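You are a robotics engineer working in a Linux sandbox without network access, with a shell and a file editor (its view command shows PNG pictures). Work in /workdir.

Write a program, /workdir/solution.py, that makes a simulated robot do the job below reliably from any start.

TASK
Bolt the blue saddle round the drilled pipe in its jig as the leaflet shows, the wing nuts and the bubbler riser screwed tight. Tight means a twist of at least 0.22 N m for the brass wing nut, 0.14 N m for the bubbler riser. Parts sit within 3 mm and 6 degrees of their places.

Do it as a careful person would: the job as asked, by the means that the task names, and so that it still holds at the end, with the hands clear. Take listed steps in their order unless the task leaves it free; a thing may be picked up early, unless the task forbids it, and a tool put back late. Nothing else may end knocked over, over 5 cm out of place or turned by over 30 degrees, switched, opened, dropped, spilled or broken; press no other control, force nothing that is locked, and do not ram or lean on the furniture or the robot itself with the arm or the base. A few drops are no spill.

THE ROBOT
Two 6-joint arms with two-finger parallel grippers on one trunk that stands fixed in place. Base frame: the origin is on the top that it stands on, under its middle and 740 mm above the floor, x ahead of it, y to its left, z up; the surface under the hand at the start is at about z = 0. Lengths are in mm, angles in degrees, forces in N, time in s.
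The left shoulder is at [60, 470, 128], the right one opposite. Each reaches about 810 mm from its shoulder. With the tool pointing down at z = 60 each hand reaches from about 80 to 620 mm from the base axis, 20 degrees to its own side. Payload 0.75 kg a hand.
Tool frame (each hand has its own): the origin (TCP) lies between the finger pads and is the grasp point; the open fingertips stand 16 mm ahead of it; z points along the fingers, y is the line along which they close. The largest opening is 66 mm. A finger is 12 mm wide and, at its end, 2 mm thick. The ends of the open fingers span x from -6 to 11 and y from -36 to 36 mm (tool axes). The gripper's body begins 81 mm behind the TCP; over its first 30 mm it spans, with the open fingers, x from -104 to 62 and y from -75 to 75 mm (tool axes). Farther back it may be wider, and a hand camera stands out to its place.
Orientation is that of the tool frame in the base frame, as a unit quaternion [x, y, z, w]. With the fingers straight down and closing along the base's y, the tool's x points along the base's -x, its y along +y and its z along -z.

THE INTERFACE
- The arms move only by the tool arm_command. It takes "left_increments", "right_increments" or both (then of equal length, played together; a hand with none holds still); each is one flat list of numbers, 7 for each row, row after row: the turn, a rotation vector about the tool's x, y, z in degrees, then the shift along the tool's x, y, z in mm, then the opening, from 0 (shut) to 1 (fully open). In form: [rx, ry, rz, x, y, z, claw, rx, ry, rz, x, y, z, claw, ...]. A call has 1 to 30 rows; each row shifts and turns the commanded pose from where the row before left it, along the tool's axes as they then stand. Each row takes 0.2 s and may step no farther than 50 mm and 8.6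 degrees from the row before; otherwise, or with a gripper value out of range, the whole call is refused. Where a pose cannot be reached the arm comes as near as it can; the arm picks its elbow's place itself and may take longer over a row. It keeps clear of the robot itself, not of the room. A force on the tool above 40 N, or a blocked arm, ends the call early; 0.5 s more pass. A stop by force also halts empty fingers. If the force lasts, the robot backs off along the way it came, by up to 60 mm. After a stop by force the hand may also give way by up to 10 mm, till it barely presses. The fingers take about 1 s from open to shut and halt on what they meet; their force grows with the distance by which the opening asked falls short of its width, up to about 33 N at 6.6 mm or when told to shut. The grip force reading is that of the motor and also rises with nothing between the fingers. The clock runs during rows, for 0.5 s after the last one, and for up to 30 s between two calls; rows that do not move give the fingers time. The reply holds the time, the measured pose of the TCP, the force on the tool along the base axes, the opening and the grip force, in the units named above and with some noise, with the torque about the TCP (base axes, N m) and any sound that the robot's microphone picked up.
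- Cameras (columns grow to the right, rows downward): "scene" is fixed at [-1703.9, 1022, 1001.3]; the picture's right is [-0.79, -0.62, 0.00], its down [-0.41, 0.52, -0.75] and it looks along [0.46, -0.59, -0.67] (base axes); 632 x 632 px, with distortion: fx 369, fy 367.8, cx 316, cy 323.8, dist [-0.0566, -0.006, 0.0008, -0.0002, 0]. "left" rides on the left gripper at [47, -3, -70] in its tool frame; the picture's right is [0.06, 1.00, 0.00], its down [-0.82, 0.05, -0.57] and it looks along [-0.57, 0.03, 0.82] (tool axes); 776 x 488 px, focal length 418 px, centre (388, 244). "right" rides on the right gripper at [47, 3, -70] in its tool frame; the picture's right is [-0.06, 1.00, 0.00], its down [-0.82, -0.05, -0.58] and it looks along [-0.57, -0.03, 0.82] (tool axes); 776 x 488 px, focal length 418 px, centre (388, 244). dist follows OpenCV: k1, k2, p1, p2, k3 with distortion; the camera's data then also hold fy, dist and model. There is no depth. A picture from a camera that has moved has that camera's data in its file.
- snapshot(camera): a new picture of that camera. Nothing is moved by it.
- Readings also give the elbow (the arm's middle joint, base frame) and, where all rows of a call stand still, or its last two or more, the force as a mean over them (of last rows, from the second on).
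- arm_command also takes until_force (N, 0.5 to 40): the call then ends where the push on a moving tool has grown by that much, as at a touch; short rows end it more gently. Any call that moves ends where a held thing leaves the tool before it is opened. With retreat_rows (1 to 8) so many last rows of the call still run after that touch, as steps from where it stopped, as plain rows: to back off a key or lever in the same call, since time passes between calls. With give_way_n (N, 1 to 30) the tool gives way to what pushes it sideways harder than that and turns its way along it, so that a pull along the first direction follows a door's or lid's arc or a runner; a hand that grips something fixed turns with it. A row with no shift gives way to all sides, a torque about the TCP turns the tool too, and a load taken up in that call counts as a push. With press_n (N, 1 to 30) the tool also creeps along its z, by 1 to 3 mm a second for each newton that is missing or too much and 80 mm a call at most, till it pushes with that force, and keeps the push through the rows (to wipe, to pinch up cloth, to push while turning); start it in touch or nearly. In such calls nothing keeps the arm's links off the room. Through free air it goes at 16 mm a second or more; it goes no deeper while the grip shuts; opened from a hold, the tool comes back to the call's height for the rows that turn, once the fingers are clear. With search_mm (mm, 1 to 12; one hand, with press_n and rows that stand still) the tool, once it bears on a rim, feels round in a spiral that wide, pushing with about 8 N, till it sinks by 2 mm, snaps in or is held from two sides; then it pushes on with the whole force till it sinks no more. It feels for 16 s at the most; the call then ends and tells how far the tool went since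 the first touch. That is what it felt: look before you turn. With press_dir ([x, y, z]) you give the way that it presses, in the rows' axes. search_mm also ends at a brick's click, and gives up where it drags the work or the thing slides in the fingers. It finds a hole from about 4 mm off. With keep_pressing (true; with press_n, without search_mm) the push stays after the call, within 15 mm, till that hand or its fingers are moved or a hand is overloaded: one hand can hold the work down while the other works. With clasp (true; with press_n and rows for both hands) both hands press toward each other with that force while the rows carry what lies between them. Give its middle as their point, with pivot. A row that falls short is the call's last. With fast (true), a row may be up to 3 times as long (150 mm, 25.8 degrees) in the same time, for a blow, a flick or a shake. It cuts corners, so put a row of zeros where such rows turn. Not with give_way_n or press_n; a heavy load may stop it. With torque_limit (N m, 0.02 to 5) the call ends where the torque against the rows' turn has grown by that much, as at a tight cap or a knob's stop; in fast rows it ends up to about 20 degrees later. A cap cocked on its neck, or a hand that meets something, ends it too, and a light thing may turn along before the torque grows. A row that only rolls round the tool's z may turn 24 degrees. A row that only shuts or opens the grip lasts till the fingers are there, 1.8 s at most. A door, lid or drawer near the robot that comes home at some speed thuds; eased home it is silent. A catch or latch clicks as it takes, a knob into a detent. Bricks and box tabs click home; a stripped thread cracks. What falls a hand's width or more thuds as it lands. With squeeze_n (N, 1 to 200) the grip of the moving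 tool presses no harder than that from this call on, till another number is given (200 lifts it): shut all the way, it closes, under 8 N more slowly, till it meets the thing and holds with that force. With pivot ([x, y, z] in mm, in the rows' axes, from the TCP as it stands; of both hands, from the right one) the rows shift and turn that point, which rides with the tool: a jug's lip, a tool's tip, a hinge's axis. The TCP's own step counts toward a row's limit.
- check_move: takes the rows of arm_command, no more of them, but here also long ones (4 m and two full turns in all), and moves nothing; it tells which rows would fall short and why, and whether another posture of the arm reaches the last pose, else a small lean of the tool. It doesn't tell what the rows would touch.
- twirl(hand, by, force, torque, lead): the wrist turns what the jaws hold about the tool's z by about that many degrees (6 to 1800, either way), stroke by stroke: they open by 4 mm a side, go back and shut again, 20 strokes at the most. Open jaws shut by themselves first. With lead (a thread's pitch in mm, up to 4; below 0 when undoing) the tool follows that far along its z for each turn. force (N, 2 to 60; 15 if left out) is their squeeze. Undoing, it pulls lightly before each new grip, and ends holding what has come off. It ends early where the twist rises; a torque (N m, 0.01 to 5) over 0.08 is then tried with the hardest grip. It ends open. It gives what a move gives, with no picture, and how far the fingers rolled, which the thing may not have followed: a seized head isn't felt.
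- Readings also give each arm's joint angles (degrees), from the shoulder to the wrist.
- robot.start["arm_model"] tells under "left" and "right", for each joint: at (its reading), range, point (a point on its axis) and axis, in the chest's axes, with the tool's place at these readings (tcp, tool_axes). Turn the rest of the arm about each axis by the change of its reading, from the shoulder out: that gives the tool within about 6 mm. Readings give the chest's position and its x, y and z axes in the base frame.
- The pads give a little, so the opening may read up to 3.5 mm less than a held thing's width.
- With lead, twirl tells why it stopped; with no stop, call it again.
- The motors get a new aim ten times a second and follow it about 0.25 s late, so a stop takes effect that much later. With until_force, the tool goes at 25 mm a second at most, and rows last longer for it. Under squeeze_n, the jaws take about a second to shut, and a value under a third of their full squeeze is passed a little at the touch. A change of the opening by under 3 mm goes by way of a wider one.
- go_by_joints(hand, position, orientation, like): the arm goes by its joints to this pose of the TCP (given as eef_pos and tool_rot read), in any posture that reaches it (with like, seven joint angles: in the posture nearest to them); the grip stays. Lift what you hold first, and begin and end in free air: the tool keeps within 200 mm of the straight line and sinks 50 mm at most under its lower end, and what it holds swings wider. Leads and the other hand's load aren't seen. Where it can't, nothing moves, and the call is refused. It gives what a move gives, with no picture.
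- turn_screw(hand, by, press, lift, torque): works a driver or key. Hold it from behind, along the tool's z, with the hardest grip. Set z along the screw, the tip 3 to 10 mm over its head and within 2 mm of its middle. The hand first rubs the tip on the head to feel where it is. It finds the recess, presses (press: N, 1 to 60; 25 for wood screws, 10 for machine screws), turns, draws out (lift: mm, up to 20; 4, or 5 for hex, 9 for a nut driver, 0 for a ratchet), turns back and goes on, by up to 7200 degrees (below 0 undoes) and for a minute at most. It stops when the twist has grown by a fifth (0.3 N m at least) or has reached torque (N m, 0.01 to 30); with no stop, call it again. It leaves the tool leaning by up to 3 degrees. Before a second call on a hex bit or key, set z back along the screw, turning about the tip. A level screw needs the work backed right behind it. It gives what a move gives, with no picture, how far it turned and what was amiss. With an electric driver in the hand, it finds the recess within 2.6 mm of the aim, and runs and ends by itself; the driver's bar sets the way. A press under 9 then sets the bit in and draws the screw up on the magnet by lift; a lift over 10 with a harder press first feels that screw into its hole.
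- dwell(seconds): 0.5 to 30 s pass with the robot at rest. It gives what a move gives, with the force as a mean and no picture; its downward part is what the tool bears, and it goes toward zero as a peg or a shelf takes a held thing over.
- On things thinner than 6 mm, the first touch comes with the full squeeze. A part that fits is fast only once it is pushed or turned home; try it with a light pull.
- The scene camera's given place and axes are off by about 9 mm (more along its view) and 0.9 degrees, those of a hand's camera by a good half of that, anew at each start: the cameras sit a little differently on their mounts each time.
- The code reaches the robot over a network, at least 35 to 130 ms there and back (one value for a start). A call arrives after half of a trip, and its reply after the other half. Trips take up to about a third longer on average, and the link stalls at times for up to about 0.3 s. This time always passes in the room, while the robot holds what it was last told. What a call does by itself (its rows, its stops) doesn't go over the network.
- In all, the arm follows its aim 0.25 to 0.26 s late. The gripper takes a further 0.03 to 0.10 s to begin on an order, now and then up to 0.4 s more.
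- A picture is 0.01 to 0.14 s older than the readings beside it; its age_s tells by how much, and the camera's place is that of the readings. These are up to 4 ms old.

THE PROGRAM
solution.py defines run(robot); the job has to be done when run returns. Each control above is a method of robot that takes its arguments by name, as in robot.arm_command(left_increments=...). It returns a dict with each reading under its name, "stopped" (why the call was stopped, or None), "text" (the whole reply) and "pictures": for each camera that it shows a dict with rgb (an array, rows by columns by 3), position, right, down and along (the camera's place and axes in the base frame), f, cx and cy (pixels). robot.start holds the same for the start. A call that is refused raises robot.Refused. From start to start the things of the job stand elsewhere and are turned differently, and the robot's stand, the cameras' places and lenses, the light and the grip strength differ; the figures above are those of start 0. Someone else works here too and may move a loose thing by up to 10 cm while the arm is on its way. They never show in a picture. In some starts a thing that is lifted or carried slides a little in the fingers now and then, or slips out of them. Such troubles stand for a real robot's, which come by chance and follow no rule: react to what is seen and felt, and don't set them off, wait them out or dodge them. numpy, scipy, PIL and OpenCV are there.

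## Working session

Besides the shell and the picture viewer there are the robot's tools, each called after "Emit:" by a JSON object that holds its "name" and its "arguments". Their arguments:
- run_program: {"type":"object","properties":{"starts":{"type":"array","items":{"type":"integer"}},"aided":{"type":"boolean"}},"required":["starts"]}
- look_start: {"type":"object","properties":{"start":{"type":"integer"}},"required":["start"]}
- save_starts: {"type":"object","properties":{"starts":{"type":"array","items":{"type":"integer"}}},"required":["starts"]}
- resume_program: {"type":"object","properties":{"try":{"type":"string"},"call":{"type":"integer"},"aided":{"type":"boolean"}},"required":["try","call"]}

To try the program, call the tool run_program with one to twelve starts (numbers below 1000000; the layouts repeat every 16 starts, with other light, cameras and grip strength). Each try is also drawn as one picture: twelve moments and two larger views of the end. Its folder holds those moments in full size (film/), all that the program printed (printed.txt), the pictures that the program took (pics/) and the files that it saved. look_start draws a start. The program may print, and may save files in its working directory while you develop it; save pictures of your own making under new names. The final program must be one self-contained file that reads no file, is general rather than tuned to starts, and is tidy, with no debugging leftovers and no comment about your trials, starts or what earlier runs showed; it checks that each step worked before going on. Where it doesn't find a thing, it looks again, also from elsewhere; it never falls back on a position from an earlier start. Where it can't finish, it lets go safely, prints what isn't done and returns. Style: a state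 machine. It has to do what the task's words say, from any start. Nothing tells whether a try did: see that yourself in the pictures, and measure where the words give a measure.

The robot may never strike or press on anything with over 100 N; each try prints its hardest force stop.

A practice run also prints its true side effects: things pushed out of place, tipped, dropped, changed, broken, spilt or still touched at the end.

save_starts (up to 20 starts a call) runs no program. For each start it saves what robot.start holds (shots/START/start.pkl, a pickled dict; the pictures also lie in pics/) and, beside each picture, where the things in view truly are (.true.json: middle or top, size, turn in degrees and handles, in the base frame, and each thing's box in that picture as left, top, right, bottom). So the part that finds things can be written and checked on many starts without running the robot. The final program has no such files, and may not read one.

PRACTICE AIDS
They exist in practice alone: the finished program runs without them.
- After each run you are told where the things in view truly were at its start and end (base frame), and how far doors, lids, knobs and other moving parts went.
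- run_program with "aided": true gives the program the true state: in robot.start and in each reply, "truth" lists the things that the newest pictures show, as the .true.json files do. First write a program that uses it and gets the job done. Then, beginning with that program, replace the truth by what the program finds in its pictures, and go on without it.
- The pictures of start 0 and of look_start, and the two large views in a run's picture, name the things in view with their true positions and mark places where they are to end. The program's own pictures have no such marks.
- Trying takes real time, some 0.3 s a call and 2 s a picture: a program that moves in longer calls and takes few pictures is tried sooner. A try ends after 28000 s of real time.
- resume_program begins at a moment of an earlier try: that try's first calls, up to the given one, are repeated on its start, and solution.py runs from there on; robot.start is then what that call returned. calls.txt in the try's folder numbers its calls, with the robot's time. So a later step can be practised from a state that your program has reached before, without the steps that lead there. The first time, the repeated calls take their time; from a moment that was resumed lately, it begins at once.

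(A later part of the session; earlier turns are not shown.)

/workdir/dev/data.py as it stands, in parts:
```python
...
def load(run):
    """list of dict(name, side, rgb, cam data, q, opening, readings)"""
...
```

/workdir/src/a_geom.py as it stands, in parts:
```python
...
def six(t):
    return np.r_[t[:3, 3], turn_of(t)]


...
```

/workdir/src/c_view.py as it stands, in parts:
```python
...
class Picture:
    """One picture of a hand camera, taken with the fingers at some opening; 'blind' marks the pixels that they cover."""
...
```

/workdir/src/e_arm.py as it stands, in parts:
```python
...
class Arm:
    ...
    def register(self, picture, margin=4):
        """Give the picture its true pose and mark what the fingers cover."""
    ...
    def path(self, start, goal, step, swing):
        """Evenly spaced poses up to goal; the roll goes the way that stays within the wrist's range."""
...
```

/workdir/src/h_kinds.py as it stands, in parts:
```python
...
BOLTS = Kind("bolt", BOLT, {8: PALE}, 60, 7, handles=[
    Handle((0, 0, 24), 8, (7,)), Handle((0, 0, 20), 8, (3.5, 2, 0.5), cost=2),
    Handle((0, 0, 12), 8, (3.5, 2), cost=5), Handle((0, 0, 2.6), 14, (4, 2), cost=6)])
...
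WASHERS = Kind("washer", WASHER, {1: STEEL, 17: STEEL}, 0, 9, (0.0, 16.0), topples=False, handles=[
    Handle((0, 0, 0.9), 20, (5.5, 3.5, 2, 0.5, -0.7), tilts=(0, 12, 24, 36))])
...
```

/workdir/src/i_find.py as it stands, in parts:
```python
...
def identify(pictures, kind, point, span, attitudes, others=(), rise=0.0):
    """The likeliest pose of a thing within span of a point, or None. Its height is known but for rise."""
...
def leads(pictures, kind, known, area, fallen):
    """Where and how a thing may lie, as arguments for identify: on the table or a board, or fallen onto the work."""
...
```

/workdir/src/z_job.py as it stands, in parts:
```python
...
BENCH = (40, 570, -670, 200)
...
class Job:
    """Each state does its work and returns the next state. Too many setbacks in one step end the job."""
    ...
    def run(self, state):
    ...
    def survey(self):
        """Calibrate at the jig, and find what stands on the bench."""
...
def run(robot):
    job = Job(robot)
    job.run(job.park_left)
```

```bash
cd /workdir; cat src/g_calib.py; grep -n -A22 'def __init__' src/e_arm.py | sed -n 1,50p; grep -n -A10 -E 'def (look|register)' src/e_arm.py; sed -n 1,330p src/k_hand.py
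```

```text
# ---------------------------------------------------------------- calibration at the jig

def viewpoint(target, distance, yaw, pitch=0.0, roll=0.0, off_axis=18.0):
    """The tool pose that shows the target in the free part of the picture, ahead of the fingers."""
    axes = pose(rz=yaw) @ pose(ry=-pitch) @ pose(rx=roll) @ DOWN
    sight = np.array([-np.sin(np.radians(off_axis)), 0, np.cos(np.radians(off_axis))])
    return frame(np.asarray(target) - axes[:3, :3] @ (distance * sight + CAMERA_MOUNT[:3, 3]), axes)


def radial(azimuth, radius, height, pitch=0.0, spin=0.0):
    """A tool pose in polar terms about the shoulder; the fingers point outward by pitch."""
    return pose(*SHOULDER[:2], rz=azimuth) @ pose(radius, 0, height, ry=-pitch) @ pose(rz=spin) @ DOWN


class Calibration:
    """What the readings miss, from pictures of the jig.

    x holds five joint offsets, the camera's seat (6), the height and lean of the arm's base (3) and the jig's place (3).
    """

    SIGMAS = np.r_[1.5, 1.5, [3] * 3, 4, 4, 9, [0.35] * 3, 1.5, 0.4, 0.4, 15, 15, 5]
    READING_NOISE = np.diag(np.r_[[0.15] * 3, [0.06] * 3] ** 2)

    def __init__(self, arm):
        self.arm = arm
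        self.x, self.mean, self.information = np.zeros(17), np.zeros(17), precision(self.SIGMAS)
        self.covariance = np.linalg.inv(self.information)
        self.sightings = []

    @property
    def jig(self):
        return pose(*self.x[14:16], rz=self.x[16])

    @staticmethod
    def chain(x):
        """Joint offsets, camera seat and base."""
        base = pose(*SHOULDER + [0, 0, x[11]], *x[12:14]) @ pose(*-SHOULDER)
        return np.r_[0, x[:5]], CAMERA_MOUNT @ pose(*x[5:11]), base

    def jig_in_camera(self, x, q_read):
        offsets, mount, base = self.chain(x)
        return inv(base @ forward(q_read + offsets) @ mount) @ pose(*x[14:16], rz=x[16])

    def spot_jig(self, picture, near):
        """Look for the jig round a point of the table. Tells whether it was found."""
        outline = Outline(picture, JIG, picture.view @ pose(*near), spacing=10, whole=True)
        shifts = grid(np.arange(-140, 141, 5), np.arange(-200, 201, 5), [0]) @ picture.camera[:3, :3]
        poses = [picture.view @ pose(*near, rz=yaw) for yaw in range(-44, 45, 4)]
        found = picture.camera @ outline.search(poses, shifts, 4)[0]
        self.x[14:] = self.mean[14:] = *found[:2, 3], yaw_of(found)
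        self.information[14:, 14:] = precision(60, 60, 15)
        return self.see_jig(picture)

    def see_jig(self, picture, hiders=(), leeway=1):
        """Take in a picture of the jig; hiders are (mesh, pose in the camera frame). Tells whether it was of use.
        Where much of the jig should show and doesn't, it is sought with more leeway."""
        expected = self.jig_in_camera(self.x, picture.q_read)
        jacobian = slopes(lambda x: gap(self.jig_in_camera(x, picture.q_read), expected), self.x)[1]
        doubt = leeway ** 2 * (jacobian @ self.covariance @ jacobian.T + self.READING_NOISE)
        outline = Outline(picture, JIG, expected, hiders, spacing=8)
        self.support = 0  #dbg
        if len(outline.points) < 40:
            return False
        start, blur = np.zeros(6), np.sqrt(doubt[0, 0] + doubt[1, 1]) * picture.f / abs(expected[2, 3])
        if blur > 2.5:
            span, twist = min(3 * blur, 45) * expected[2, 3] / picture.f, min(3 * np.sqrt(doubt[5, 5]), 6)
            poses = [nudged(expected, [0, 0, 0, 0, 0, a]) for a in np.linspace(-twist, twist, 9)]
            start = gap(outline.search(poses, grid(*[np.linspace(-span, span, 31)] * 2, [0]), 4)[0], expected)
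        fit = Fit(lambda x: [(picture, JIG, nudged(expected, x), True)] + [(picture, *h, False) for h in hiders],
                  start, np.zeros(6), np.linalg.inv(doubt), (5, 4, 3, 2, 1.5, 1, 1) if blur > 2.5 else (2.5, 1.5, 1, 1))
        self.support = fit.support.get(0, 0)  #dbg
        if fit.support.get(0, 0) < 0.48 + 0.02 * leeway or fit.x @ np.linalg.solve(doubt, fit.x) > 100:
            return leeway == 1 and len(outline.points) > 150 and self.see_jig(picture, hiders, 6)
        unpulled = fit.x + np.linalg.solve(fit.information + 1e-6 * np.eye(6), np.linalg.solve(doubt, fit.x))
        known = np.linalg.inv(np.linalg.inv(0.15 * fit.information + 1e-6 * np.eye(6)) + self.READING_NOISE)
        self.sightings.append((picture.given, nudged(expected, unpulled), known))
        self.solve()
        self.arm.register(picture)
        return True

    def solve(self):
        for _ in range(2):
            information, pull = self.information.copy(), self.information @ (self.mean - self.x)
            for given, seen, known in self.sightings:
                q_read = joints_for(self.arm.reading_for(given))
                miss, jacobian = slopes(lambda x: gap(self.jig_in_camera(x, q_read), seen), self.x)
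                known = known / max(1.0, miss @ known @ miss / 20) if len(self.sightings) > 8 else known
                information += jacobian.T @ known @ jacobian
                pull -= jacobian.T @ known @ miss
            self.covariance = np.linalg.inv(information)
            self.x = self.x + self.covariance @ pull
        self.arm.offsets, self.arm.mount, self.arm.base = self.chain(self.x)
42:    def __init__(self, robot):
43-        self.robot = robot
44-        self.offsets, self.mount, self.base = np.zeros(6), CAMERA_MOUNT, np.eye(4)
45-        self.skew, self.skew_weight = np.array([0, 0, -0.7, 0, 0, 0]), precision(16, 16, 0.1, 24, 24, 24)
46-        self.take(robot.start)
47-        self.command, self.claw = self.read, self.opening
48-        self.learned = np.zeros((2, 6))
49-
50-    def take(self, reply):
51-        self.reply = reply
52-        self.read = frame(reply["right_eef_pos"], Rotation.from_quat(reply["right_tool_rot"]).as_matrix())
53-        self.opening = reply["right_opening"]
54-
55-    @property
56-    def q(self):
57-        return joints_for(self.read) + self.offsets
58-
59-    @property
60-    def tool(self):
61-        return self.base @ forward(self.q)
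62-
63-    def joints(self, tool):
64-        return joints_for(inv(self.base) @ tool)
71:    def look(self):
72-        """A picture is a little older than its readings, so the arm is given time to come to rest."""
73-        time.sleep(0.2)
74-        picture = Picture(self.robot.snapshot(camera="right")["pictures"]["right"], self.opening)
75-        levers = np.c_[np.eye(3), self.read[:3, :3]]
76-        self.skew_weight += levers.T @ levers
77-        self.skew += np.linalg.solve(self.skew_weight, gap(self.reading_for(picture.given), self.read)[:3] @ levers)
78-        self.read = self.reading_for(picture.given)
79-        self.register(picture)
80-        return picture
81-
82:    def register(self, picture, margin=4):
83-        """Give the picture its true pose and mark what the fingers cover."""
84-        picture.q_read = joints_for(self.reading_for(picture.given))
85-        picture.tool = self.base @ forward(picture.q_read + self.offsets)
86-        picture.camera = picture.tool @ self.mount
87-        picture.view = inv(picture.camera)
88-        mask = np.zeros(picture.blind.shape, np.uint8)
89-        for solid in finger_solids(picture.opening):
90-            corners = picture.project(apply(inv(self.mount), solid.rings.reshape(-1, 3)))
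91-            cv2.fillConvexPoly(mask, cv2.convexHull(np.rint(corners).astype(np.int32)), 1)
92-        picture.set_blind(cv2.dilate(mask, cv2.getStructuringElement(cv2.MORPH_ELLIPSE, (2 * margin + 1,) * 2)) > 0)
# ---------------------------------------------------------------- handling things

HOPS = [(0, 0), (0, 0), (0.8, 0), (-0.8, 0), (0, 0.8), (0, -0.8), (1.4, 0), (-1.4, 0)]
WRIST_END, WRIST_FRICTION = 160.0, 0.1


class Gone(Trouble):
    """A part is not where it was thought to be."""

    def __init__(self, thing, reason):
        super().__init__(f"the {thing.kind.name} {reason}")
        self.thing = thing


class Hand:
    """The arm with its eye, what it knows of the bench, and what it holds."""

    def __init__(self, robot):
        self.robot, self.arm = robot, Arm(robot)
        self.calibration = Calibration(self.arm)
        self.jig = Thing(JIG, pose(300, -200))
        self.things = [Thing(TURRET, pose(*SHOULDER[:2])), Thing(MAST, pose())]
        self.load = self.grip = self.hold = None
        self.tried = []

    def others(self, thing=None):
        return [other for other in self.things if other is not thing and other is not self.load]

    def lose(self, thing, reason):
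        self.things.remove(thing)
        return Gone(thing, reason)

    # ---- moving and looking

    def confirm(self, went=True):
        """After a move: the arm was not stopped, and the load is still between the fingers."""
        if self.load:
            self.load.pose = self.arm.tool @ self.hold
            if self.arm.opening < max(0.5 * self.grip.width - 1.5, 0.8):
                load, self.load = self.load, None
                raise self.lose(load, "is not in the hand")
        if not went:
            raise Trouble("the arm was stopped")

    def travel(self, goal, claw=None):
        arm = self.arm
        solids = hand_solids(round(max(claw or 0, arm.opening))) + ([self.load.mesh.box.moved(self.hold)] if self.load else [])
        self.confirm(arm.follow(route(arm, Space(self.others()), goal, solids), claw, fast=True))
        arm.resync(arm.command)
        self.confirm()

    def move(self, *goals, **how):
        self.confirm(self.arm.move(*goals, **how))

    def look(self):
        """A picture; where it shows the jig, it also keeps the calibration fresh."""
        picture = self.arm.look()
        self.confirm()
        if norm(picture.camera[:2, 3] - self.jig.pose[:2, 3]) < 170:
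            screens = [t.body(picture) for t in self.things if t.kind and norm(t.middle - self.jig.pose[:3, 3]) < 220]
            self.calibration.see_jig(picture, screens)
            self.move_jig()
        return picture

    def look_at(self, point, distance, count):
        """Pictures of a point from several sides."""
        azimuth = np.degrees(np.arctan2(*(point[:2] - SHOULDER[:2])[::-1]))
        space, pictures = Space(self.others()), []
        for spin in (0, 70, -70, 140, -140, 35, -35):
            tools = [pose(*point, rz=azimuth) @ pose(ry=-pitch) @ viewpoint((0, 0, 0), distance, spin)
                     for pitch in range(-10, 41, 10)]
            tool, cost = cheapest(tools, lambda t: awkwardness(self.arm, t, t), lambda t: space.crowding(t, FULL_OPENING))
            if len(pictures) < count and cost < 15 and self.arm.allows(tool, FULL_OPENING):
                with suppress(Barred):
                    self.travel(tool, FULL_OPENING)
                    pictures.append(self.look())
        return pictures

    def move_jig(self):
        """What is fitted goes with the jig."""
        self.jig.pose = self.calibration.jig
        for thing in self.things:
            if thing.seat is not None:
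                thing.pose = self.jig.pose @ thing.seat

    # ---- taking and leaving

    def pick(self, thing, grip):
        """Take a thing up. Where there is room, the fingers come wide open, so that it is well seen."""
        arm, space, pictures = self.arm, Space(self.others(thing)), []
        self.tried.append(thing.pose @ grip.tool)
        roomy = (all(space.crowding(thing.pose @ grip.tool @ pose(z=-back), claw) < 8 for back, claw in ((35, 66), (16, 55)))
                 and arm.allows(thing.pose @ grip.tool @ pose(z=-16), FULL_OPENING))
        self.travel(thing.pose @ grip.tool @ pose(z=-HOVER), FULL_OPENING if roomy else grip.opening)
        for back, claw in ((16, max(grip.opening, 45 * roomy)), (2, grip.opening)):
            pictures.append(self.look())
            lean = 1 if lean_of(thing.pose) < 1.5 else 4
            seen = refine(pictures, thing, (3, 3, 1, lean, lean, 8), self.others(thing), (8, 6, 4, 2.5, 1.5, 1, 1))
            print('  pick', back, roomy, round(seen.merit, 2), seen.last.round(2), gap(seen.pose, thing.pose))  #dbg
            if seen.merit < 0.35 or seen.last < 0.25:
                raise self.lose(thing, "is not where it was")
            thing.pose = seen.pose
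            self.move(thing.pose @ grip.tool @ pose(z=-back), claw=claw, step=15)
        point = apply(thing.pose, grip.point)
        print('  arrived', gap(arm.tool, thing.pose @ grip.tool))  #dbg
        if norm(apply(arm.tool, grip.pad) - point) < 7.5:
            arm.line_up(grip.pad, point, 0, 0.9 if thing.kind.small else 1.5, 0.8, 8)
        if norm(apply(arm.tool, grip.pad) - point) > 3.5:
            raise Trouble(f"the fingers do not get round the {thing.kind.name}")
        if grip.depth < 4 and space.gaps(pose(z=-2.4) @ thing.pose @ grip.tool, hand_solids(grip.width)[:2]).min() < 0.5:
            arm.sink(2, grip.pad)
        print('  settled', gap(arm.tool, thing.pose @ grip.tool))  #dbg
        arm.send([], 0, hold=2)
        print('  shut', arm.opening, arm.reply['right_finger_force'], gap(arm.tool, thing.pose @ grip.tool))  #dbg
        hold = inv(arm.tool) @ thing.pose @ grip.tool @ grip.hold
        overhung = self.jig.distance(thing.middle) < 5 and thing.middle[2] < POST_TOP - 5
        self.load, self.grip, self.hold = thing, grip, pose(y=-apply(hold, grip.point)[1]) @ hold
        self.confirm()
        self.move(arm.tool @ pose(z=-40) if overhung else pose(z=30) @ arm.tool, step=10)
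        self.see_load(self.look(), (1.5, 0.3, 0.4, 1.5 + abs(grip.angles[3]) / 4, 3, 5))

    def see_load(self, picture, sigmas=(0.25, 0.2, 1.5, 1, 3, 3)):
        """Measure how the load sits between the fingers; it may have slid or swung."""
        kind, pad = self.load.kind, pose(*self.grip.pad)

        def fitted(hold, sigmas):
            return refine([picture], Thing(kind.mesh, picture.tool @ hold, kind), sigmas, (), (6, 4, 2.5, 1.5, 1, 1),
                          picture.tool @ pad)

        seen, to_camera = fitted(self.hold, sigmas), inv(self.arm.mount)
        if seen.merit < 0.5:
            shifts = grid(about(9, 0.7), [0], about(9, 0.7)) @ to_camera[:3, :3].T
            ranking = []
            for angle in about(42, 6):
                swung = to_camera @ pad @ pose(ry=angle) @ inv(pad) @ self.hold
                outline = Outline(picture, kind.mesh, swung, spacing=6)
                slid, clarity = outline.search([swung], shifts, 4)
                ranking.append(((clarity - 0.2) * outline.weights.sum(), self.arm.mount @ slid))
            ranking.sort(key=lambda entry: -entry[0])
            starts = [hold for _, hold in ranking[:3 if kind.small else None]]
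            other = max((fitted(hold, (1.5, 0.3, 1.5, 1.5 if kind.small else 3, 4, 5)) for hold in starts),
                        key=lambda t: t.evidence)
            print('  slid?', round(seen.merit, 2), round(other.merit, 2), round(seen.evidence), round(other.evidence), gap(inv(picture.tool) @ other.pose, self.hold))  #dbg
            seen = other if other.merit > seen.merit + 0.08 and other.evidence > seen.evidence + 15 else seen
        print('  load', round(seen.merit, 2), self.arm.opening, gap(inv(picture.tool) @ seen.pose, self.hold))  #dbg
        if seen.merit > 0.35:
            self.hold, self.load.pose = inv(picture.tool) @ seen.pose, seen.pose

    def let_go(self):
        """Open a little, draw back along the fingers, and open fully."""
        arm = self.arm
        self.load = None
        arm.send([], min(max(self.grip.width, arm.opening + 1) + 7, FULL_OPENING), hold=2)
        self.move(arm.tool @ pose(z=-25), step=8)
        self.move(raised(arm, arm.tool, 25), claw=FULL_OPENING, step=10, hold=1)

    def set_down(self, spot):
        """Leave the load on a free spot of the table, as nearly upright as the grip allows."""
        def goal():
            place = choose_rest(self.arm, Space(self.others()), self.load.kind, spot, self.grip, self.hold)[0]
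            if place is None:
                raise Trouble(f"the {self.load.kind.name} can't be set down as it is held")
            print('  rest', six(place), lean_of(place))  #dbg
            return place

        place, before = goal(), self.hold
        self.travel(pose(z=25) @ place @ inv(self.hold))
        self.see_load(self.look())
        if norm(gap(self.hold, before)) > 5:
            place = goal()
            self.travel(pose(z=25) @ place @ inv(self.hold))
        self.move(pose(z=4) @ place @ inv(self.hold), step=8)
        self.move(pose(z=-TOUCH) @ place @ inv(self.hold), step=2, learn=False)
        self.let_go()

    # ---- fitting a part

    def screens(self, part):
        """What may hide a fitted part. The outlet rocks, so it is not trusted to hide what lies on it."""
        return [t for t in self.things if t is not part and (t.kind is not OUTLETS or part.kind is BOLTS)]

    def measure(self, step, pictures, place=None, loosen=1.0):
        """The step's part, fitted to the pictures. Only its hole tells how the pipe is rolled and how far along it lies."""
        part, screens, play = step.part, self.screens(step.part), loosen * step.play
        place = part.pose if place is None else place
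        rim = apply(place, circle(7, PIPE_RADIUS, 12))
        if part.kind is PIPES and max(shown(picture, rim, part, screens).mean() for picture in pictures) < 0.7:
            play = play * [0.01, 1, 1, 0.01, 1, 1]
        return refine(pictures, Thing(part.mesh, place, part.kind), play, screens, (8, 6, 4, 2.5, 1.5, 1, 1),
                      place @ pose(*part.kind.middle))

    def update(self, step, seen, least):
        """Take over a measurement of a fitted part if it is good enough, and tell whether it was."""
        print('  seated', step.kind.name, round(seen.merit, 2), round(seen.support, 2), gap(seen.pose, step.part.pose), six(inv(self.jig.pose) @ seen.pose), truth(step.kind.name.split()[-1]))  #dbg
        if seen.merit > least:
            step.part.pose, step.part.seat = seen.pose, inv(self.jig.pose) @ seen.pose
        return seen.merit > least

    def inspect(self, step, picture):
        """Measure how the step's part sits; unless the picture shows that all is well, look from other sides too."""
        if self.update(step, self.measure(step, [picture]), 0.55) and step.sits_well():
            return
        part = step.part
        pictures = [picture, *self.look_at(part.middle, 170, 2)]
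        place = turned_to_hole(pictures, part) if part.kind is PIPES else part.pose
        spins = range(0, 180, 15) if part.kind is NUTS else (0,)
        guesses = [pose(z=z) @ place @ pose(rz=spin) for z, spin in grid(np.linspace(0, step.entry - step.height, 4), spins)]
        fits = [self.measure(step, pictures, guess, 3) for guess in guesses]
        if part.kind.small and max(fit.merit for fit in fits) < 0.65:
            anyhow = identify(pictures, part.kind, part.middle, 6, part.kind.tumbled, self.screens(part), 8)
            fits += [self.measure(step, pictures, anyhow.pose, 3)] if anyhow else []
        if not self.update(step, max(fits, key=lambda fit: fit.merit), 0.3):
            step.part = None
            raise self.lose(part, "is not in its place")

    def choose_place(self, step, grip, hold, space, most=3):
        """The pose at which a part that is held so is best let go, its height over the seat, and the cost.
        Where the fingers lack room, it is let go higher, by most at the most."""
        higher = max(step.release, 0) + np.arange(1, most + 1)
        for extra, release in enumerate([step.release, *higher[higher <= step.entry - 2]]):
            seat = pose(z=max(release, 0)) @ self.jig.pose @ step.aim()
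            goals = step.kind.twins(seat)
            if step.pitch:
                goals = [tool @ hold for tool in helix(self.arm, seat, hold, np.arange(-WRIST_END, 0, 15), 0)]
            goal, cost = choose_goal(self.arm, space, goals, grip, hold,
                                     lambda goal: bool(step.pitch) * (self.arm.joints(goal @ inv(hold))[5] + WRIST_END) / 30)
            if goal is not None:
                break
        return goal, release, cost + 0.4 * extra ** 2

    def choose_seat(self, step):
        """The seat in the jig's frame, turned as suits the load, and the height at which the fingers must let go."""
        goal, release, _ = self.choose_place(step, self.grip, self.hold, Space(self.others()), 6)
        if goal is None:
            raise Trouble(f"the {step.kind.name} can't be fitted as it is held")
        return pose(z=-max(release, 0)) @ inv(self.jig.pose) @ goal, release

    def over(self, seat, height):
        """The tool pose with the load at a height over a seat."""
        return pose(z=height) @ self.jig.pose @ seat @ inv(self.hold)

    def height_over(self, seat):
        return (self.arm.tool @ self.hold)[2, 3] - seat[2, 3]

    def approach(self, step):
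        """Bring the load well over its seat, and see there how it is held and what it goes on. Returns as choose_seat."""
        seat, release = self.choose_seat(step)
        for _ in range(3):
            self.travel(self.over(seat, step.entry + 30))
            picture = self.look()
            self.see_load(picture)
            if step.base:
                self.update(step.base, self.measure(step.base, [picture]), 0.45)
            seat, release = self.choose_seat(step)
            if norm(gap(self.over(seat, 0), self.arm.tool)[3:]) < 10:
                break
        return seat, release

    def insert(self, step):
        """Feel the load in, trying a little to each side where it sticks. If it swings in the fingers, begin anew."""
        gates, (seat, release) = step.gates, self.approach(step)
        for attempt, hop in enumerate(HOPS):
            ease = min(0.35 * attempt, 1.1) if step.pitch else 0
            while gates and self.pass_gate(seat, *gates[0], hop, release + ease):
                gates, hop = gates[1:], (0, 0)
            if not gates and (self.start_thread(step, self.load.pose) if step.pitch else self.lower_home(step, seat, release)):
                return
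            if lean_of(self.load.pose) > 25:
                break
            if lean_of(self.load.pose) > 10 or not gates:
                self.move(raised(self.arm, self.arm.tool, step.entry + 10 - self.height_over(seat)), step=8)
                gates, (seat, release) = step.gates, self.approach(step)
        raise Trouble(f"the {step.kind.name} does not go in")

    def pass_gate(self, seat, entry, base, hop, release):
        """Centre the load just over a gate and lower it. Tells whether it went through."""
        arm = self.arm
        self.move(self.over(seat, entry + 5), step=8)
        self.see_load(self.look())
        if lean_of(self.load.pose) > 10:
            return False
        self.move(self.over(seat, entry + 2.5), step=8)
        point, shift = self.hold[:3, 3], np.clip(base.mouth() - seat[:2, 3], -1.2, 1.2) if base else 0
        arm.line_up(point, apply(self.jig.pose, seat[:3, 3] + [*np.add(shift, hop), entry]), 2, 0.4)
        self.confirm()
        print('  gate', entry, hop, shift, 'jig', self.calibration.support, gap(arm.tool @ self.hold, self.jig.pose @ seat))  #dbg
        for depth in (3.5, 4.5):
            self.confirm(arm.sink(self.height_over(seat) - max(entry - depth, release), point))
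            print('      at', gap(arm.tool @ self.hold, self.jig.pose @ seat), arm.reply['right_wrist_force'])  #dbg
            if self.height_over(seat) < max(entry - 2.5, release + 1.2, 2.9):
                return True
        return False

    def lower_home(self, step, seat, release):
        """Lower the load the rest of the way. Tells whether it got there."""
        for level in np.arange(release + 4, self.height_over(seat) - 3, 6)[::-1]:
            self.move(self.over(seat, level), step=2, learn=False)
            print('      at', gap(self.arm.tool @ self.hold, self.jig.pose @ seat), self.arm.reply['right_wrist_force'])  #dbg
            if self.height_over(seat) > level + 5:
                return False
        for _ in range(2):
            if self.height_over(seat) > max(release, 0) + 1.2:
                self.confirm(self.arm.sink(self.height_over(seat) - release, self.hold[:3, 3]))
                print('      at', gap(self.arm.tool @ self.hold, self.jig.pose @ seat), self.arm.reply['right_wrist_force'])  #dbg
        self.see_load(self.look())
        return self.height_over(seat) < max(release, 0) + 3 and lean_of(self.load.pose) < 8 + 2 * step.play[3]

    def pipe_roll(self, pipe, axes, view):
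        """How far the pipe is rolled about the x of some axes: by its print, which may show only from one side,
        or else by where its hole was last seen."""
        for lean in (0, 25, -25):
            self.travel(axes @ pose(rx=lean) @ inv(axes) @ view, FULL_OPENING)
            picture = self.look()
            seen = refine([picture], Thing(PIPE, axes, PIPES), (1, 1, 0.5, 0.01, 0.5, 0.5), self.others(pipe), centre=axes)
            roll = roll_by_print(picture, seen.pose)
            if roll is not None:
                return roll
        hole = (inv(axes) @ pipe.pose)[:3, 2]
        return np.degrees(np.arctan2(-hole[1], hole[2]))

    def true_pipe(self, step, covered):
        """If the pipe has rolled, or is too far along to be covered, put it right by its end. Tells whether it had to."""
        arm, pipe, space = self.arm, step.part, Space(self.others(step.part))
        axes = self.jig.pose @ step.seat
        grips = [Grip(Handle((x, 0, 0), 2 * PIPE_RADIUS, (4,)), 4, yaw) for x in (-57, 57) for yaw in ALONG]
        grip = cheapest(grips, lambda g: arm.strain(axes @ g.tool) + space.crowding(axes @ g.tool, g.opening))[0]
        if not grip:
            raise Trouble("the pipe's ends can't be reached")
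        tool, along = axes @ grip.tool, pipe.seat[1, 3]
        roll = self.pipe_roll(pipe, axes, viewpoint(apply(axes, grip.point), 150, yaw_of(tool @ DOWN)))
```

```bash
cd /workdir; sed -n 64,72p src/e_arm.py; cat > dev/replay.py <<'E'
"""offline survey of an unaided run from its pictures alone"""
exec(open('/workdir/dev/lib.py').read())
exec(compile(open('/workdir/src/z_job.py').read(),'z_job','exec'),globals())
def files_of(run):
    d=run if run.startswith('/') else '/workdir/runs/'+run
    return [f for f in sorted(glob.glob(d+'/pics/*_right.png'),key=lambda f:int(os.path.basename(f).split('_')[0])) if '/000_' not in f]
def photo(J,f,opening=66):
    p=Picture(dict(json.load(open(f[:-3]+'json')),rgb=cv2.imread(f)[...,::-1]),opening);J.hand.arm.register(p);p.index=int(os.path.basename(f).split('_')[0]);return p
class Stub:
    Refused=KeyError
    start=dict(right_eef_pos=[307,-462,303],right_tool_rot=[0,1,0,0],right_opening=66)
def survey_of(run,stock=True):
    J=Job(Stub());H=J.hand;A=H.arm;fs=files_of(run);J.files=fs;J.seen=[]
    def look():
        J.seen.append(photo(J,fs[len(J.seen)]));return J.seen[-1]
    A.look=look;A.resync=H.move=H.travel=lambda *a,**k:None
    if not stock: J.take_in=lambda *a,**k:None
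    J.survey();return J
def by_id(J,ids,opening=66): return [photo(J,f,opening) for i in ids for f in J.files if int(os.path.basename(f).split('_')[0])==i]
E
cat > dev/t143.py <<'E'
exec(open('/workdir/dev/replay.py').read())
J=survey_of('040_start2014');H=J.hand
print([p.index for p in J.seen])
for t in H.things:
    if t.kind: print(t.kind.name,six(t.pose),round(t.merit,2))
known=[t for t in H.things if t.kind not in (BOLTS,)]
for fallen in (False,True):
  for lead in leads(J.seen,BOLTS,[t for t in known if t.kind is not WASHERS or fallen],BENCH,fallen):
    t=identify(J.seen,BOLTS,*lead)
    print(lead[0],t and (six(t.pose),round(t.merit,2),round(t.support,2),round(t.share,2)))
cv2.imwrite('/workdir/v/a.png',np.vstack([np.hstack([p.rgb[...,::-1] for p in J.seen[i:i+2]]) for i in (1,3)]))
E
time python3 dev/t143.py
```

```text
        return joints_for(inv(self.base) @ tool)

    def reading_for(self, camera):
        """The hand's reading that goes with a given place of the camera. The two are a little askew,
        partly along the base's axes and partly along the hand's; each picture tells more of that."""
        return pose(*-self.skew[:3]) @ camera @ inv(CAMERA_MOUNT) @ pose(*-self.skew[3:])

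    def look(self):
        """A picture is a little older than its readings, so the arm is given time to come to rest."""
[  -0.5     0.08    2.92   -2.67    2.53   -1.36    1.85    3.83   -0.52   -0.11   -0.03   -0.89   -0.06    0.27  303.63 -184.8     1.08] [(array([ 521., -128.,    0.,    0.,    0.,    0.]), np.float64(2.336286528119763)), (array([ 379. , -832. ,    0. ,    0. ,    0. ,    1.5]), np.float64(0.5038805735149886))]
  hole 0.56 [ 0.  0.  0.  2. -0.  0.]
  found pipe [(array([ 433.23, -177.14,   23.98,    1.54,    1.62,   93.01]), np.float64(0.84))]
  found saddle outlet [(array([ 494.3 , -449.17,   -0.37,   -0.09,    0.02,   15.09]), np.float64(0.85))]
  found lower saddle half [(array([300.93,  -0.85,  -0.78,   0.03,   0.17,  58.78]), np.float64(0.74))]
  found washer board [(array([296.96, 126.81,  -1.22,   0.37,   0.07, -92.31]), np.float64(0.88))]
  found bubbler riser [(array([ 188.1 , -104.21,   -0.34,    0.18,   -0.09,   -0.82]), np.float64(0.73))]
  found grommet [(array([424.5 ,  -3.48,  -1.06,   0.04,  -0.07,   0.53]), np.float64(0.81))]
  found wing nut [(array([ 448.62, -355.15,   -0.5 ,    0.03,    0.02,   10.06]), np.float64(0.85)), (array([ 312.53, -359.06,   -0.59,   -0.05,   -0.06,   45.01]), np.float64(0.77))]
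  found bolt [(array([ 373.29, -130.66,   -1.33,    0.04,   -0.12,   -4.41]), np.float64(0.71))]
  found washer [(array([241.62, 129.45,  14.78,  -0.01,  -0.  ,  -1.3 ]), np.float64(0.82)), (array([297.01, 126.31,  15.5 ,   0.07,   0.01,   1.23]), np.float64(0.77))]
  found bolt []
[6, 8, 10, 13, 15, 18, 20, 22, 25, 27, 30, 32, 35, 39, 42, 46, 50, 53, 57, 60]
pipe [ 433.23 -177.14   23.98    1.54    1.62   93.01] 0.84
saddle outlet [ 494.3  -449.17   -0.37   -0.09    0.02   15.09] 0.85
lower saddle half [300.93  -0.85  -0.78   0.03   0.17  58.78] 0.74
washer board [296.96 126.81  -1.22   0.37   0.07 -92.31] 0.88
bubbler riser [ 188.1  -104.21   -0.34    0.18   -0.09   -0.82] 0.73
grommet [424.5   -3.48  -1.06   0.04  -0.07   0.53] 0.81
wing nut [ 448.62 -355.15   -0.5     0.03    0.02   10.06] 0.85
wing nut [ 312.53 -359.06   -0.59   -0.05   -0.06   45.01] 0.77
bolt [ 373.29 -130.66   -1.33    0.04   -0.12   -4.41] 0.71
washer [241.62 129.45  14.78  -0.01  -0.    -1.3 ] 0.82
washer [297.01 126.31  15.5    0.07   0.01   1.23] 0.77
pipe rest [ 433.23 -177.14    0.      0.      0.     93.02] 1.0
[ 164. -428.    0.] (array([ 162.53, -423.89,   -0.28,    0.01,   -0.02,    7.31]), np.float64(0.18), np.float64(0.18), 0.7)
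[214. 198.   0.] (array([214.45, 191.71,  -0.97,   0.05,  -0.04,  14.45]), np.float64(0.46), np.float64(0.46), 0.73)
[ 374. -132.    0.] (array([ 373.29, -130.66,   -1.32,    0.03,   -0.14,   -4.65]), np.float64(0.71), np.float64(0.71), 0.6)
[216. 184.   0.] (array([214.5 , 191.76,  -1.05,   0.04,  -0.06,  15.94]), np.float64(0.47), np.float64(0.47), 0.72)
[ 166. -508.    0.] (array([ 162.26, -513.41,   -0.42,   -0.03,   -0.02,   12.27]), np.float64(0.28), np.float64(0.28), 0.59)
[ 156. -418.    0.] (array([ 165.28, -426.95,   -0.8 ,   -0.04,    0.03,   43.23]), np.float64(0.2), np.float64(0.2), 0.65)
[ 194. -572.    0.] (array([ 194.74, -567.57,    0.11,    0.02,   -0.01,   13.98]), np.float64(0.28), np.float64(0.47), 0.2)
[ 168. -494.    0.] (array([ 176.67, -484.54,   -0.33,   -0.  ,    0.03,   16.99]), np.float64(0.12), np.float64(0.18), 0.23)
[ 166. -442.    0.] (array([ 167.24, -433.6 ,    0.06,    0.04,   -0.  ,    9.85]), np.float64(0.15), np.float64(0.15), 0.64)
[ 194. -628.    0.] (array([ 196.32, -622.84,   -0.62,    0.01,    0.07,   16.79]), np.float64(0.38), np.float64(0.38), 0.46)
[ 206. -600.    0.] (array([ 202.3 , -595.12,    0.47,    0.  ,    0.  ,    3.16]), np.float64(0.23), np.float64(0.31), 0.29)
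[550.  96.   0.] (array([543.1 ,  98.21,  -0.98,   0.05,   0.02,  30.22]), np.float64(0.19), np.float64(0.22), 0.37)
[236. 136.   0.] (array([242.27, 134.17,   0.8 ,  -0.  ,   0.05,  48.08]), np.float64(0.28), np.float64(0.41), 0.25)
[ 168. -456.    0.] (array([ 167.12, -463.53,    0.47,    0.  ,    0.01,   -0.36]), np.float64(0.11), np.float64(0.11), 0.68)
[ 164. -428.    0.] (array([ 167.98, -451.05,    5.24,  -89.13,   47.02,   47.92]), np.float64(0.28), np.float64(0.28), 0.55)
[214. 198.   0.] (array([214.42, 191.68,  -0.91,   0.04,  -0.03,   4.88]), np.float64(0.46), np.float64(0.46), 0.73)
[ 376. -130.    0.] (array([ 373.27, -130.7 ,   -1.51,    0.11,   -0.03,   49.32]), np.float64(0.54), np.float64(0.54), 0.53)
[216. 184.   0.] (array([214.4 , 191.8 ,  -1.03,   0.04,  -0.03,   4.86]), np.float64(0.49), np.float64(0.49), 0.73)
[ 166. -508.    0.] (array([ 167.04, -481.15,    6.93,   53.56,  100.87,  -83.44]), np.float64(0.33), np.float64(0.33), 0.61)
[ 156. -418.    0.] (array([ 145.52, -405.31,    2.87,   17.59,   91.78,  -47.94]), np.float64(0.36), np.float64(0.36), 0.6)
[ 194. -572.    0.] (array([ 193.34, -573.07,   31.51, -166.17,  -68.19,    3.24]), np.float64(0.31), np.float64(0.5), 0.21)
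[ 168. -494.    0.] (array([ 168.4 , -503.17,    5.68,  -88.18,   49.86,   48.52]), np.float64(0.38), np.float64(0.38), 0.57)
[ 166. -442.    0.] (array([ 166.55, -429.76,    7.77,   55.39,  102.52,  -83.86]), np.float64(0.29), np.float64(0.29), 0.64)
[ 194. -628.    0.] (array([ 200.95, -614.83,   20.12,  105.85,   98.3 ,  -71.11]), np.float64(0.48), np.float64(0.48), 0.51)
[ 339.63 -182.8    40.  ] (array([ 350.99, -173.03,   17.95,   24.53,  -28.04,   31.02]), np.float64(0.28), np.float64(0.28), 0.79)
[ 261.63 -184.8    48.  ] (array([ 262.56, -183.66,   30.07,    8.8 ,   12.33,    1.03]), np.float64(0.36), np.float64(0.36), 0.95)
[ 351.63 -182.8    32.  ] (array([ 343.12, -183.18,   41.56,   80.83,  122.17,    2.48]), np.float64(0.36), np.float64(0.36), 0.83)
real	0m20.586s
user	0m26.202s
sys	0m0.204s
```

View /workdir/v/a.png

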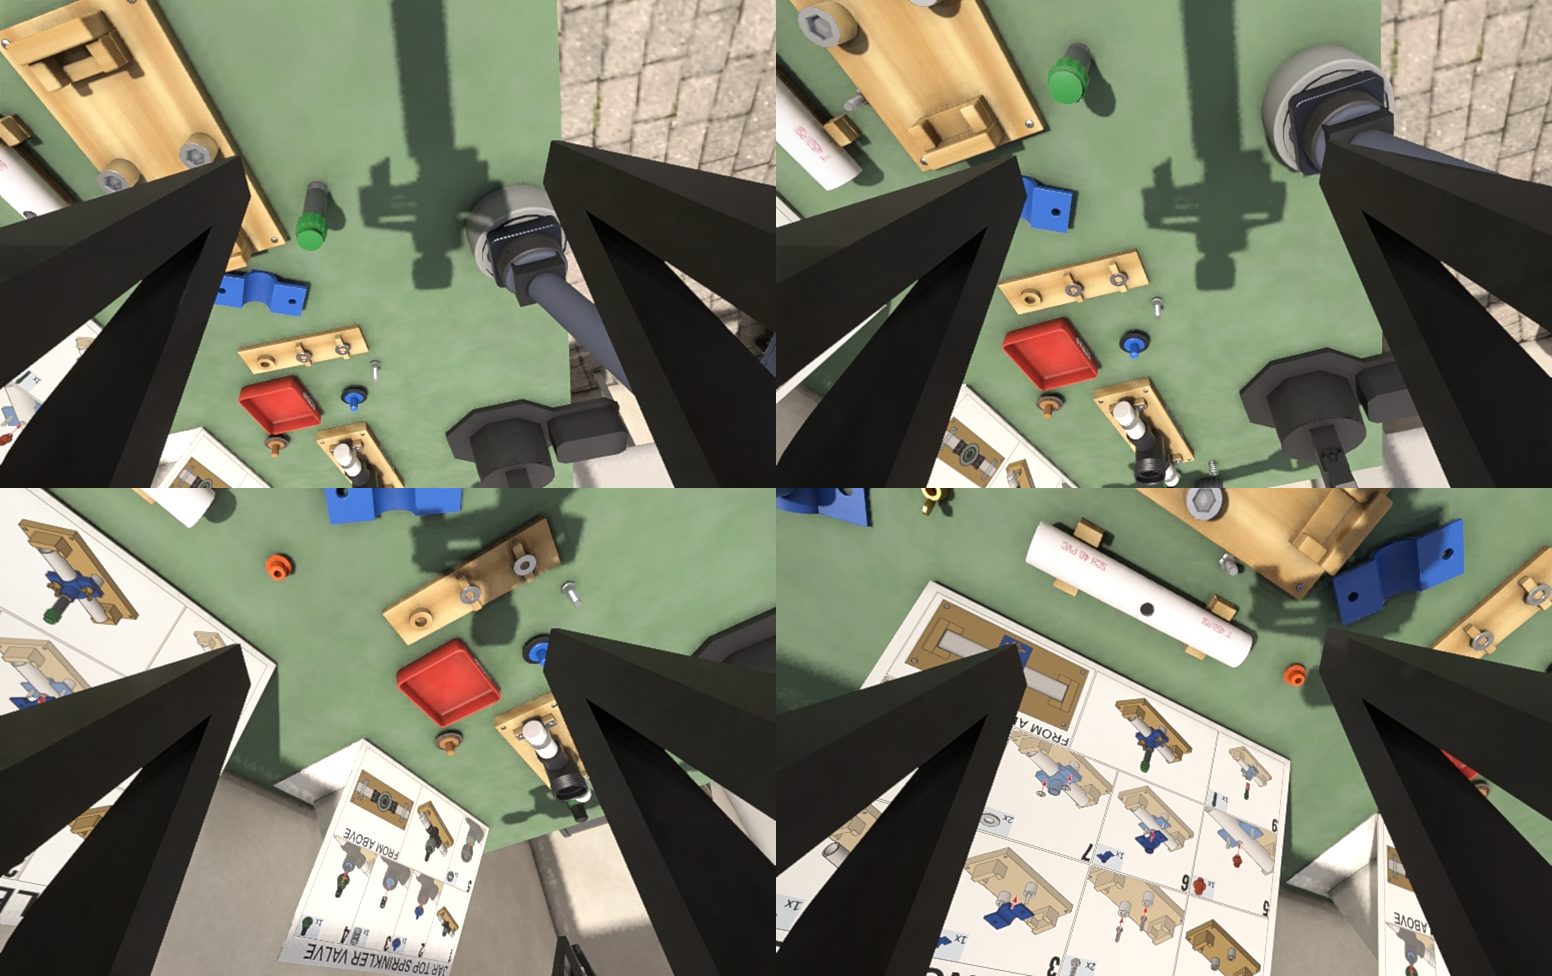

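```bash
cd /workdir; for d in runs/03[3-8]_start*; do n=${d##*start}; if [ -f $d/out.txt ]; then if [ $((n%16)) = 14 ]; then echo $d; grep -m2 'found bolt' $d/out.txt | sed 's/np.float64//g;s/array//g' | cut -c1-200; fi; fi; done; echo; for d in runs/03[6-8]_start*; do grep -h 'found ' $d/out.txt | head -9 | python3 -c "
import sys,re
o=[]
for l in sys.stdin:
    m=[float(x) for x in re.findall(r'float64\(([\d.]+)\)',l)]
    o.append(l.split('found ')[1].split(' [')[0].split()[-1][:4]+str(m))
print('$d'[5:],' '.join(o[4:]))"; done; sed -n 330,400p src/k_hand.py
```

```text
runs/035_start1022
runs/036_start1038
  found bolt [(([ 373.65, -129.97,   -1.29,    0.03,   -0.01,   -2.03]), (0.78)), (([214.64, 192.11,  -1.12,   0.02,  -0.02,   0.4 ]), (0.68))]
runs/038_start1054
  found bolt [(([ 373.71, -130.  ,   -1.17,   -0.  ,   -0.03,   -4.51]), (0.7)), (([215.04, 192.55,  -0.99,   0.04,  -0.02,  13.65]), (0.65))]

036_start1024 rise[0.71] grom[0.86] nut[0.85, 0.83] bolt[0.71, 0.57] wash[0.73, 0.72]
036_start1026 rise[0.72] grom[0.69] nut[0.69, 0.68] bolt[0.77, 0.74] wash[0.8, 0.76]
036_start1027 rise[0.69] grom[0.71] nut[0.74, 0.66] bolt[0.73, 0.71] wash[0.81, 0.73]
036_start1029 rise[0.83] grom[] nut[0.88, 0.81] bolt[0.84, 0.84] wash[0.86, 0.86]
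036_start1031 rise[0.81] grom[0.83] nut[0.78, 0.71] bolt[0.83, 0.65] wash[0.72, 0.58]
036_start1036 rise[0.77] grom[0.81] nut[0.75, 0.72] bolt[0.79] wash[0.79, 0.72]
036_start1038 rise[0.84] grom[0.82] nut[0.86, 0.84] bolt[0.78, 0.68] wash[0.8, 0.76]
036_start1039 rise[0.82] grom[0.81] nut[0.8, 0.79] bolt[0.81] wash[0.84, 0.79]
037_start1040 rise[0.82] grom[0.78] nut[0.86, 0.82] bolt[0.67, 0.56] wash[0.75, 0.73]
037_start1041 rise[0.78] grom[0.72] nut[0.8, 0.75] bolt[0.72, 0.7] wash[0.9, 0.88]
037_start1042 rise[0.71] grom[0.78] nut[0.76, 0.76] bolt[0.79, 0.78] wash[0.84, 0.83]
037_start1043 rise[0.8] grom[0.82] nut[0.87, 0.83] bolt[0.7, 0.65] wash[0.83, 0.8]
037_start1044 rise[0.71] grom[0.83] nut[0.84, 0.8] bolt[0.83, 0.8] wash[0.8, 0.79]
037_start1045 rise[0.63] grom[0.6] nut[0.85, 0.75] bolt[0.85, 0.79] wash[0.84, 0.81]
037_start1046 rise[0.67] grom[0.76] nut[0.73, 0.71] bolt[0.76, 0.73] wash[0.76, 0.73]
037_start1047 rise[0.78] grom[0.76] nut[0.77, 0.63] bolt[0.8, 0.65] wash[0.8, 0.79]
038_start1048 rise[0.81] grom[0.87] nut[0.87, 0.83] bolt[0.8, 0.65] wash[0.88, 0.85]
038_start1049 rise[0.81] grom[0.87] nut[0.86, 0.81] bolt[0.82, 0.77] wash[0.85, 0.83]
038_start1050 rise[0.62] grom[0.76] nut[0.75, 0.73] bolt[0.79, 0.76] wash[0.91, 0.82]
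038_start1051 rise[0.86] grom[0.76] nut[0.85, 0.83] bolt[0.76, 0.69] wash[0.83, 0.8]
038_start1052 rise[0.85] grom[0.84] nut[0.84, 0.78] bolt[0.82, 0.77] wash[0.85, 0.74]
038_start1053 rise[0.86] grom[0.83] nut[0.8, 0.7] bolt[0.85, 0.81] wash[0.88, 0.86]
038_start1054 rise[0.79] grom[0.78] nut[0.84, 0.81] bolt[0.7, 0.65] wash[0.76, 0.71]
038_start1055 rise[0.78] grom[0.79] nut[0.8, 0.78] bolt[0.85, 0.77] wash[0.87, 0.86]
        roll = self.pipe_roll(pipe, axes, viewpoint(apply(axes, grip.point), 150, yaw_of(tool @ DOWN)))
        shift = 0.0 if covered or abs(along) < 1.5 else -along
        print('  roll', roll, along, truth('pipe'))  #dbg
        if abs(roll) < 3.5 and not shift:
            return False
        self.travel(tool @ pose(z=-HOVER))
        self.move(tool, claw=grip.opening, step=12)
        arm.send([], 0, hold=2)
        before = inv(axes) @ arm.tool
        self.move(axes @ pose(shift, rx=-roll) @ before, swing=2, learn=False)
        along += (inv(axes) @ arm.tool @ inv(before))[0, 3]
        print('  along', along)  #dbg
        self.grip = grip
        self.let_go()
        step.settle(along)
        return True

    # ---- threads

    def turned_freely(self, went):
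        """After a turn with a torque limit: nothing but that torque has stopped it. Tells whether it went all the way."""
        self.confirm(went or "torque" in str(self.arm.reply["stopped"]))
        return went

    def drive(self, step, axis, height, torque, fast=False):
        """Turn a gripped part inward, until the wrist is at its end or the torque is met."""
        start = self.arm.q[5]
        wrists = steps_to(start, WRIST_END, 24 if fast else 8.2)
        poses = helix(self.arm, axis, self.hold, wrists, height - step.pitch * (wrists - start) / 360)
        went = self.arm.follow(poses, learn=False, torque_limit=torque, fast=fast)
        print('    drive', went, round(height, 1), round(self.arm.q[5], 1), self.arm.reply['right_wrist_torque'], self.arm.reply['right_wrist_force'], gap(self.arm.tool @ self.hold, axis)[:3], self.arm.opening, truth(step.kind.name))  #dbg
        return self.turned_freely(went)

    def start_thread(self, step, place):
        """Grip the part anew as it stands on its thread, press it on and give it a turn. If it binds, turn it back."""
        arm, axis = self.arm, self.jig.pose @ step.aim()
        self.grip = Grip(step.handle, step.handle.depths[0])
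        self.hold, before = self.grip.hold, arm.q[5]
        wrist = arm.joints(frame(axis[:3, 3], pose(rz=yaw_of(place))) @ self.grip.tool)[5]
        wrist = before + wrap(wrist - before, step.kind.period or 1)
        arm.send([], self.grip.width + 5, hold=1)
        self.move(helix(arm, axis, self.hold, [wrist], step.release)[0], step=3, swing=4)
        self.confirm(arm.send([], 0, hold=1))
        print('    regrip', arm.opening, gap(arm.tool @ self.hold, axis), truth(step.kind.name))  #dbg
        if self.drive(step, axis, step.release - 3.5, 0.15):
            return True
        wrists = steps_to(arm.q[5], -WRIST_END - 5, 16)
        self.confirm(arm.follow(helix(arm, axis, self.hold, wrists, np.linspace(0, 2, len(wrists)) + step.release),
                                learn=False, fast=True))
        return False

    def twist_home(self, step, axis, hold):
        """Turn on by small steps until the wrist bears well over the twist that is asked, or more than that twist
        for so long that the fingers must be slipping. Tells whether it did; it gives up if the fingers come off."""
        arm, twists = self.arm, []
        start = frame([*axis[:2, 3], (arm.tool @ hold)[2, 3]], axis)
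        for command in arm.swivel(apply(hold, step.handle.point), axis[:3, 3], np.arange(arm.q[5] + 4, WRIST_END + 10, 4)):
            self.confirm(arm.send([command], hold=2))
            twists.append(arm.reply["right_wrist_torque"][2] - WRIST_FRICTION)
            print('    twist', round(arm.q[5], 1), arm.reply['right_wrist_torque'], arm.opening, arm.reply['right_finger_force'], gap(arm.tool @ hold, axis)[:3], truth(step.kind.name))  #dbg
            if twists[-1] > 1.5 * step.twist + 0.04 or len(twists) >= 12 and np.mean(twists[-12:]) > step.twist:
                return True
            if twists[-1] < max(twists) - 0.28 or norm(gap(arm.tool @ hold, start)[:3]) > 4.5:
                break
        return False

    def wind_nut(self, step):
        """Push a wing nut round by some half turns, with the fingers as a fork between its wings.
        Tells how far it turned and whether its twist was met."""
        arm, nut = self.arm, step.part
        fork, gap_width, play, lift, end = inv(pose(z=14) @ DOWN @ pose(-3, 0, -FINGERTIP)), 16, 43, 13.5, 125
```

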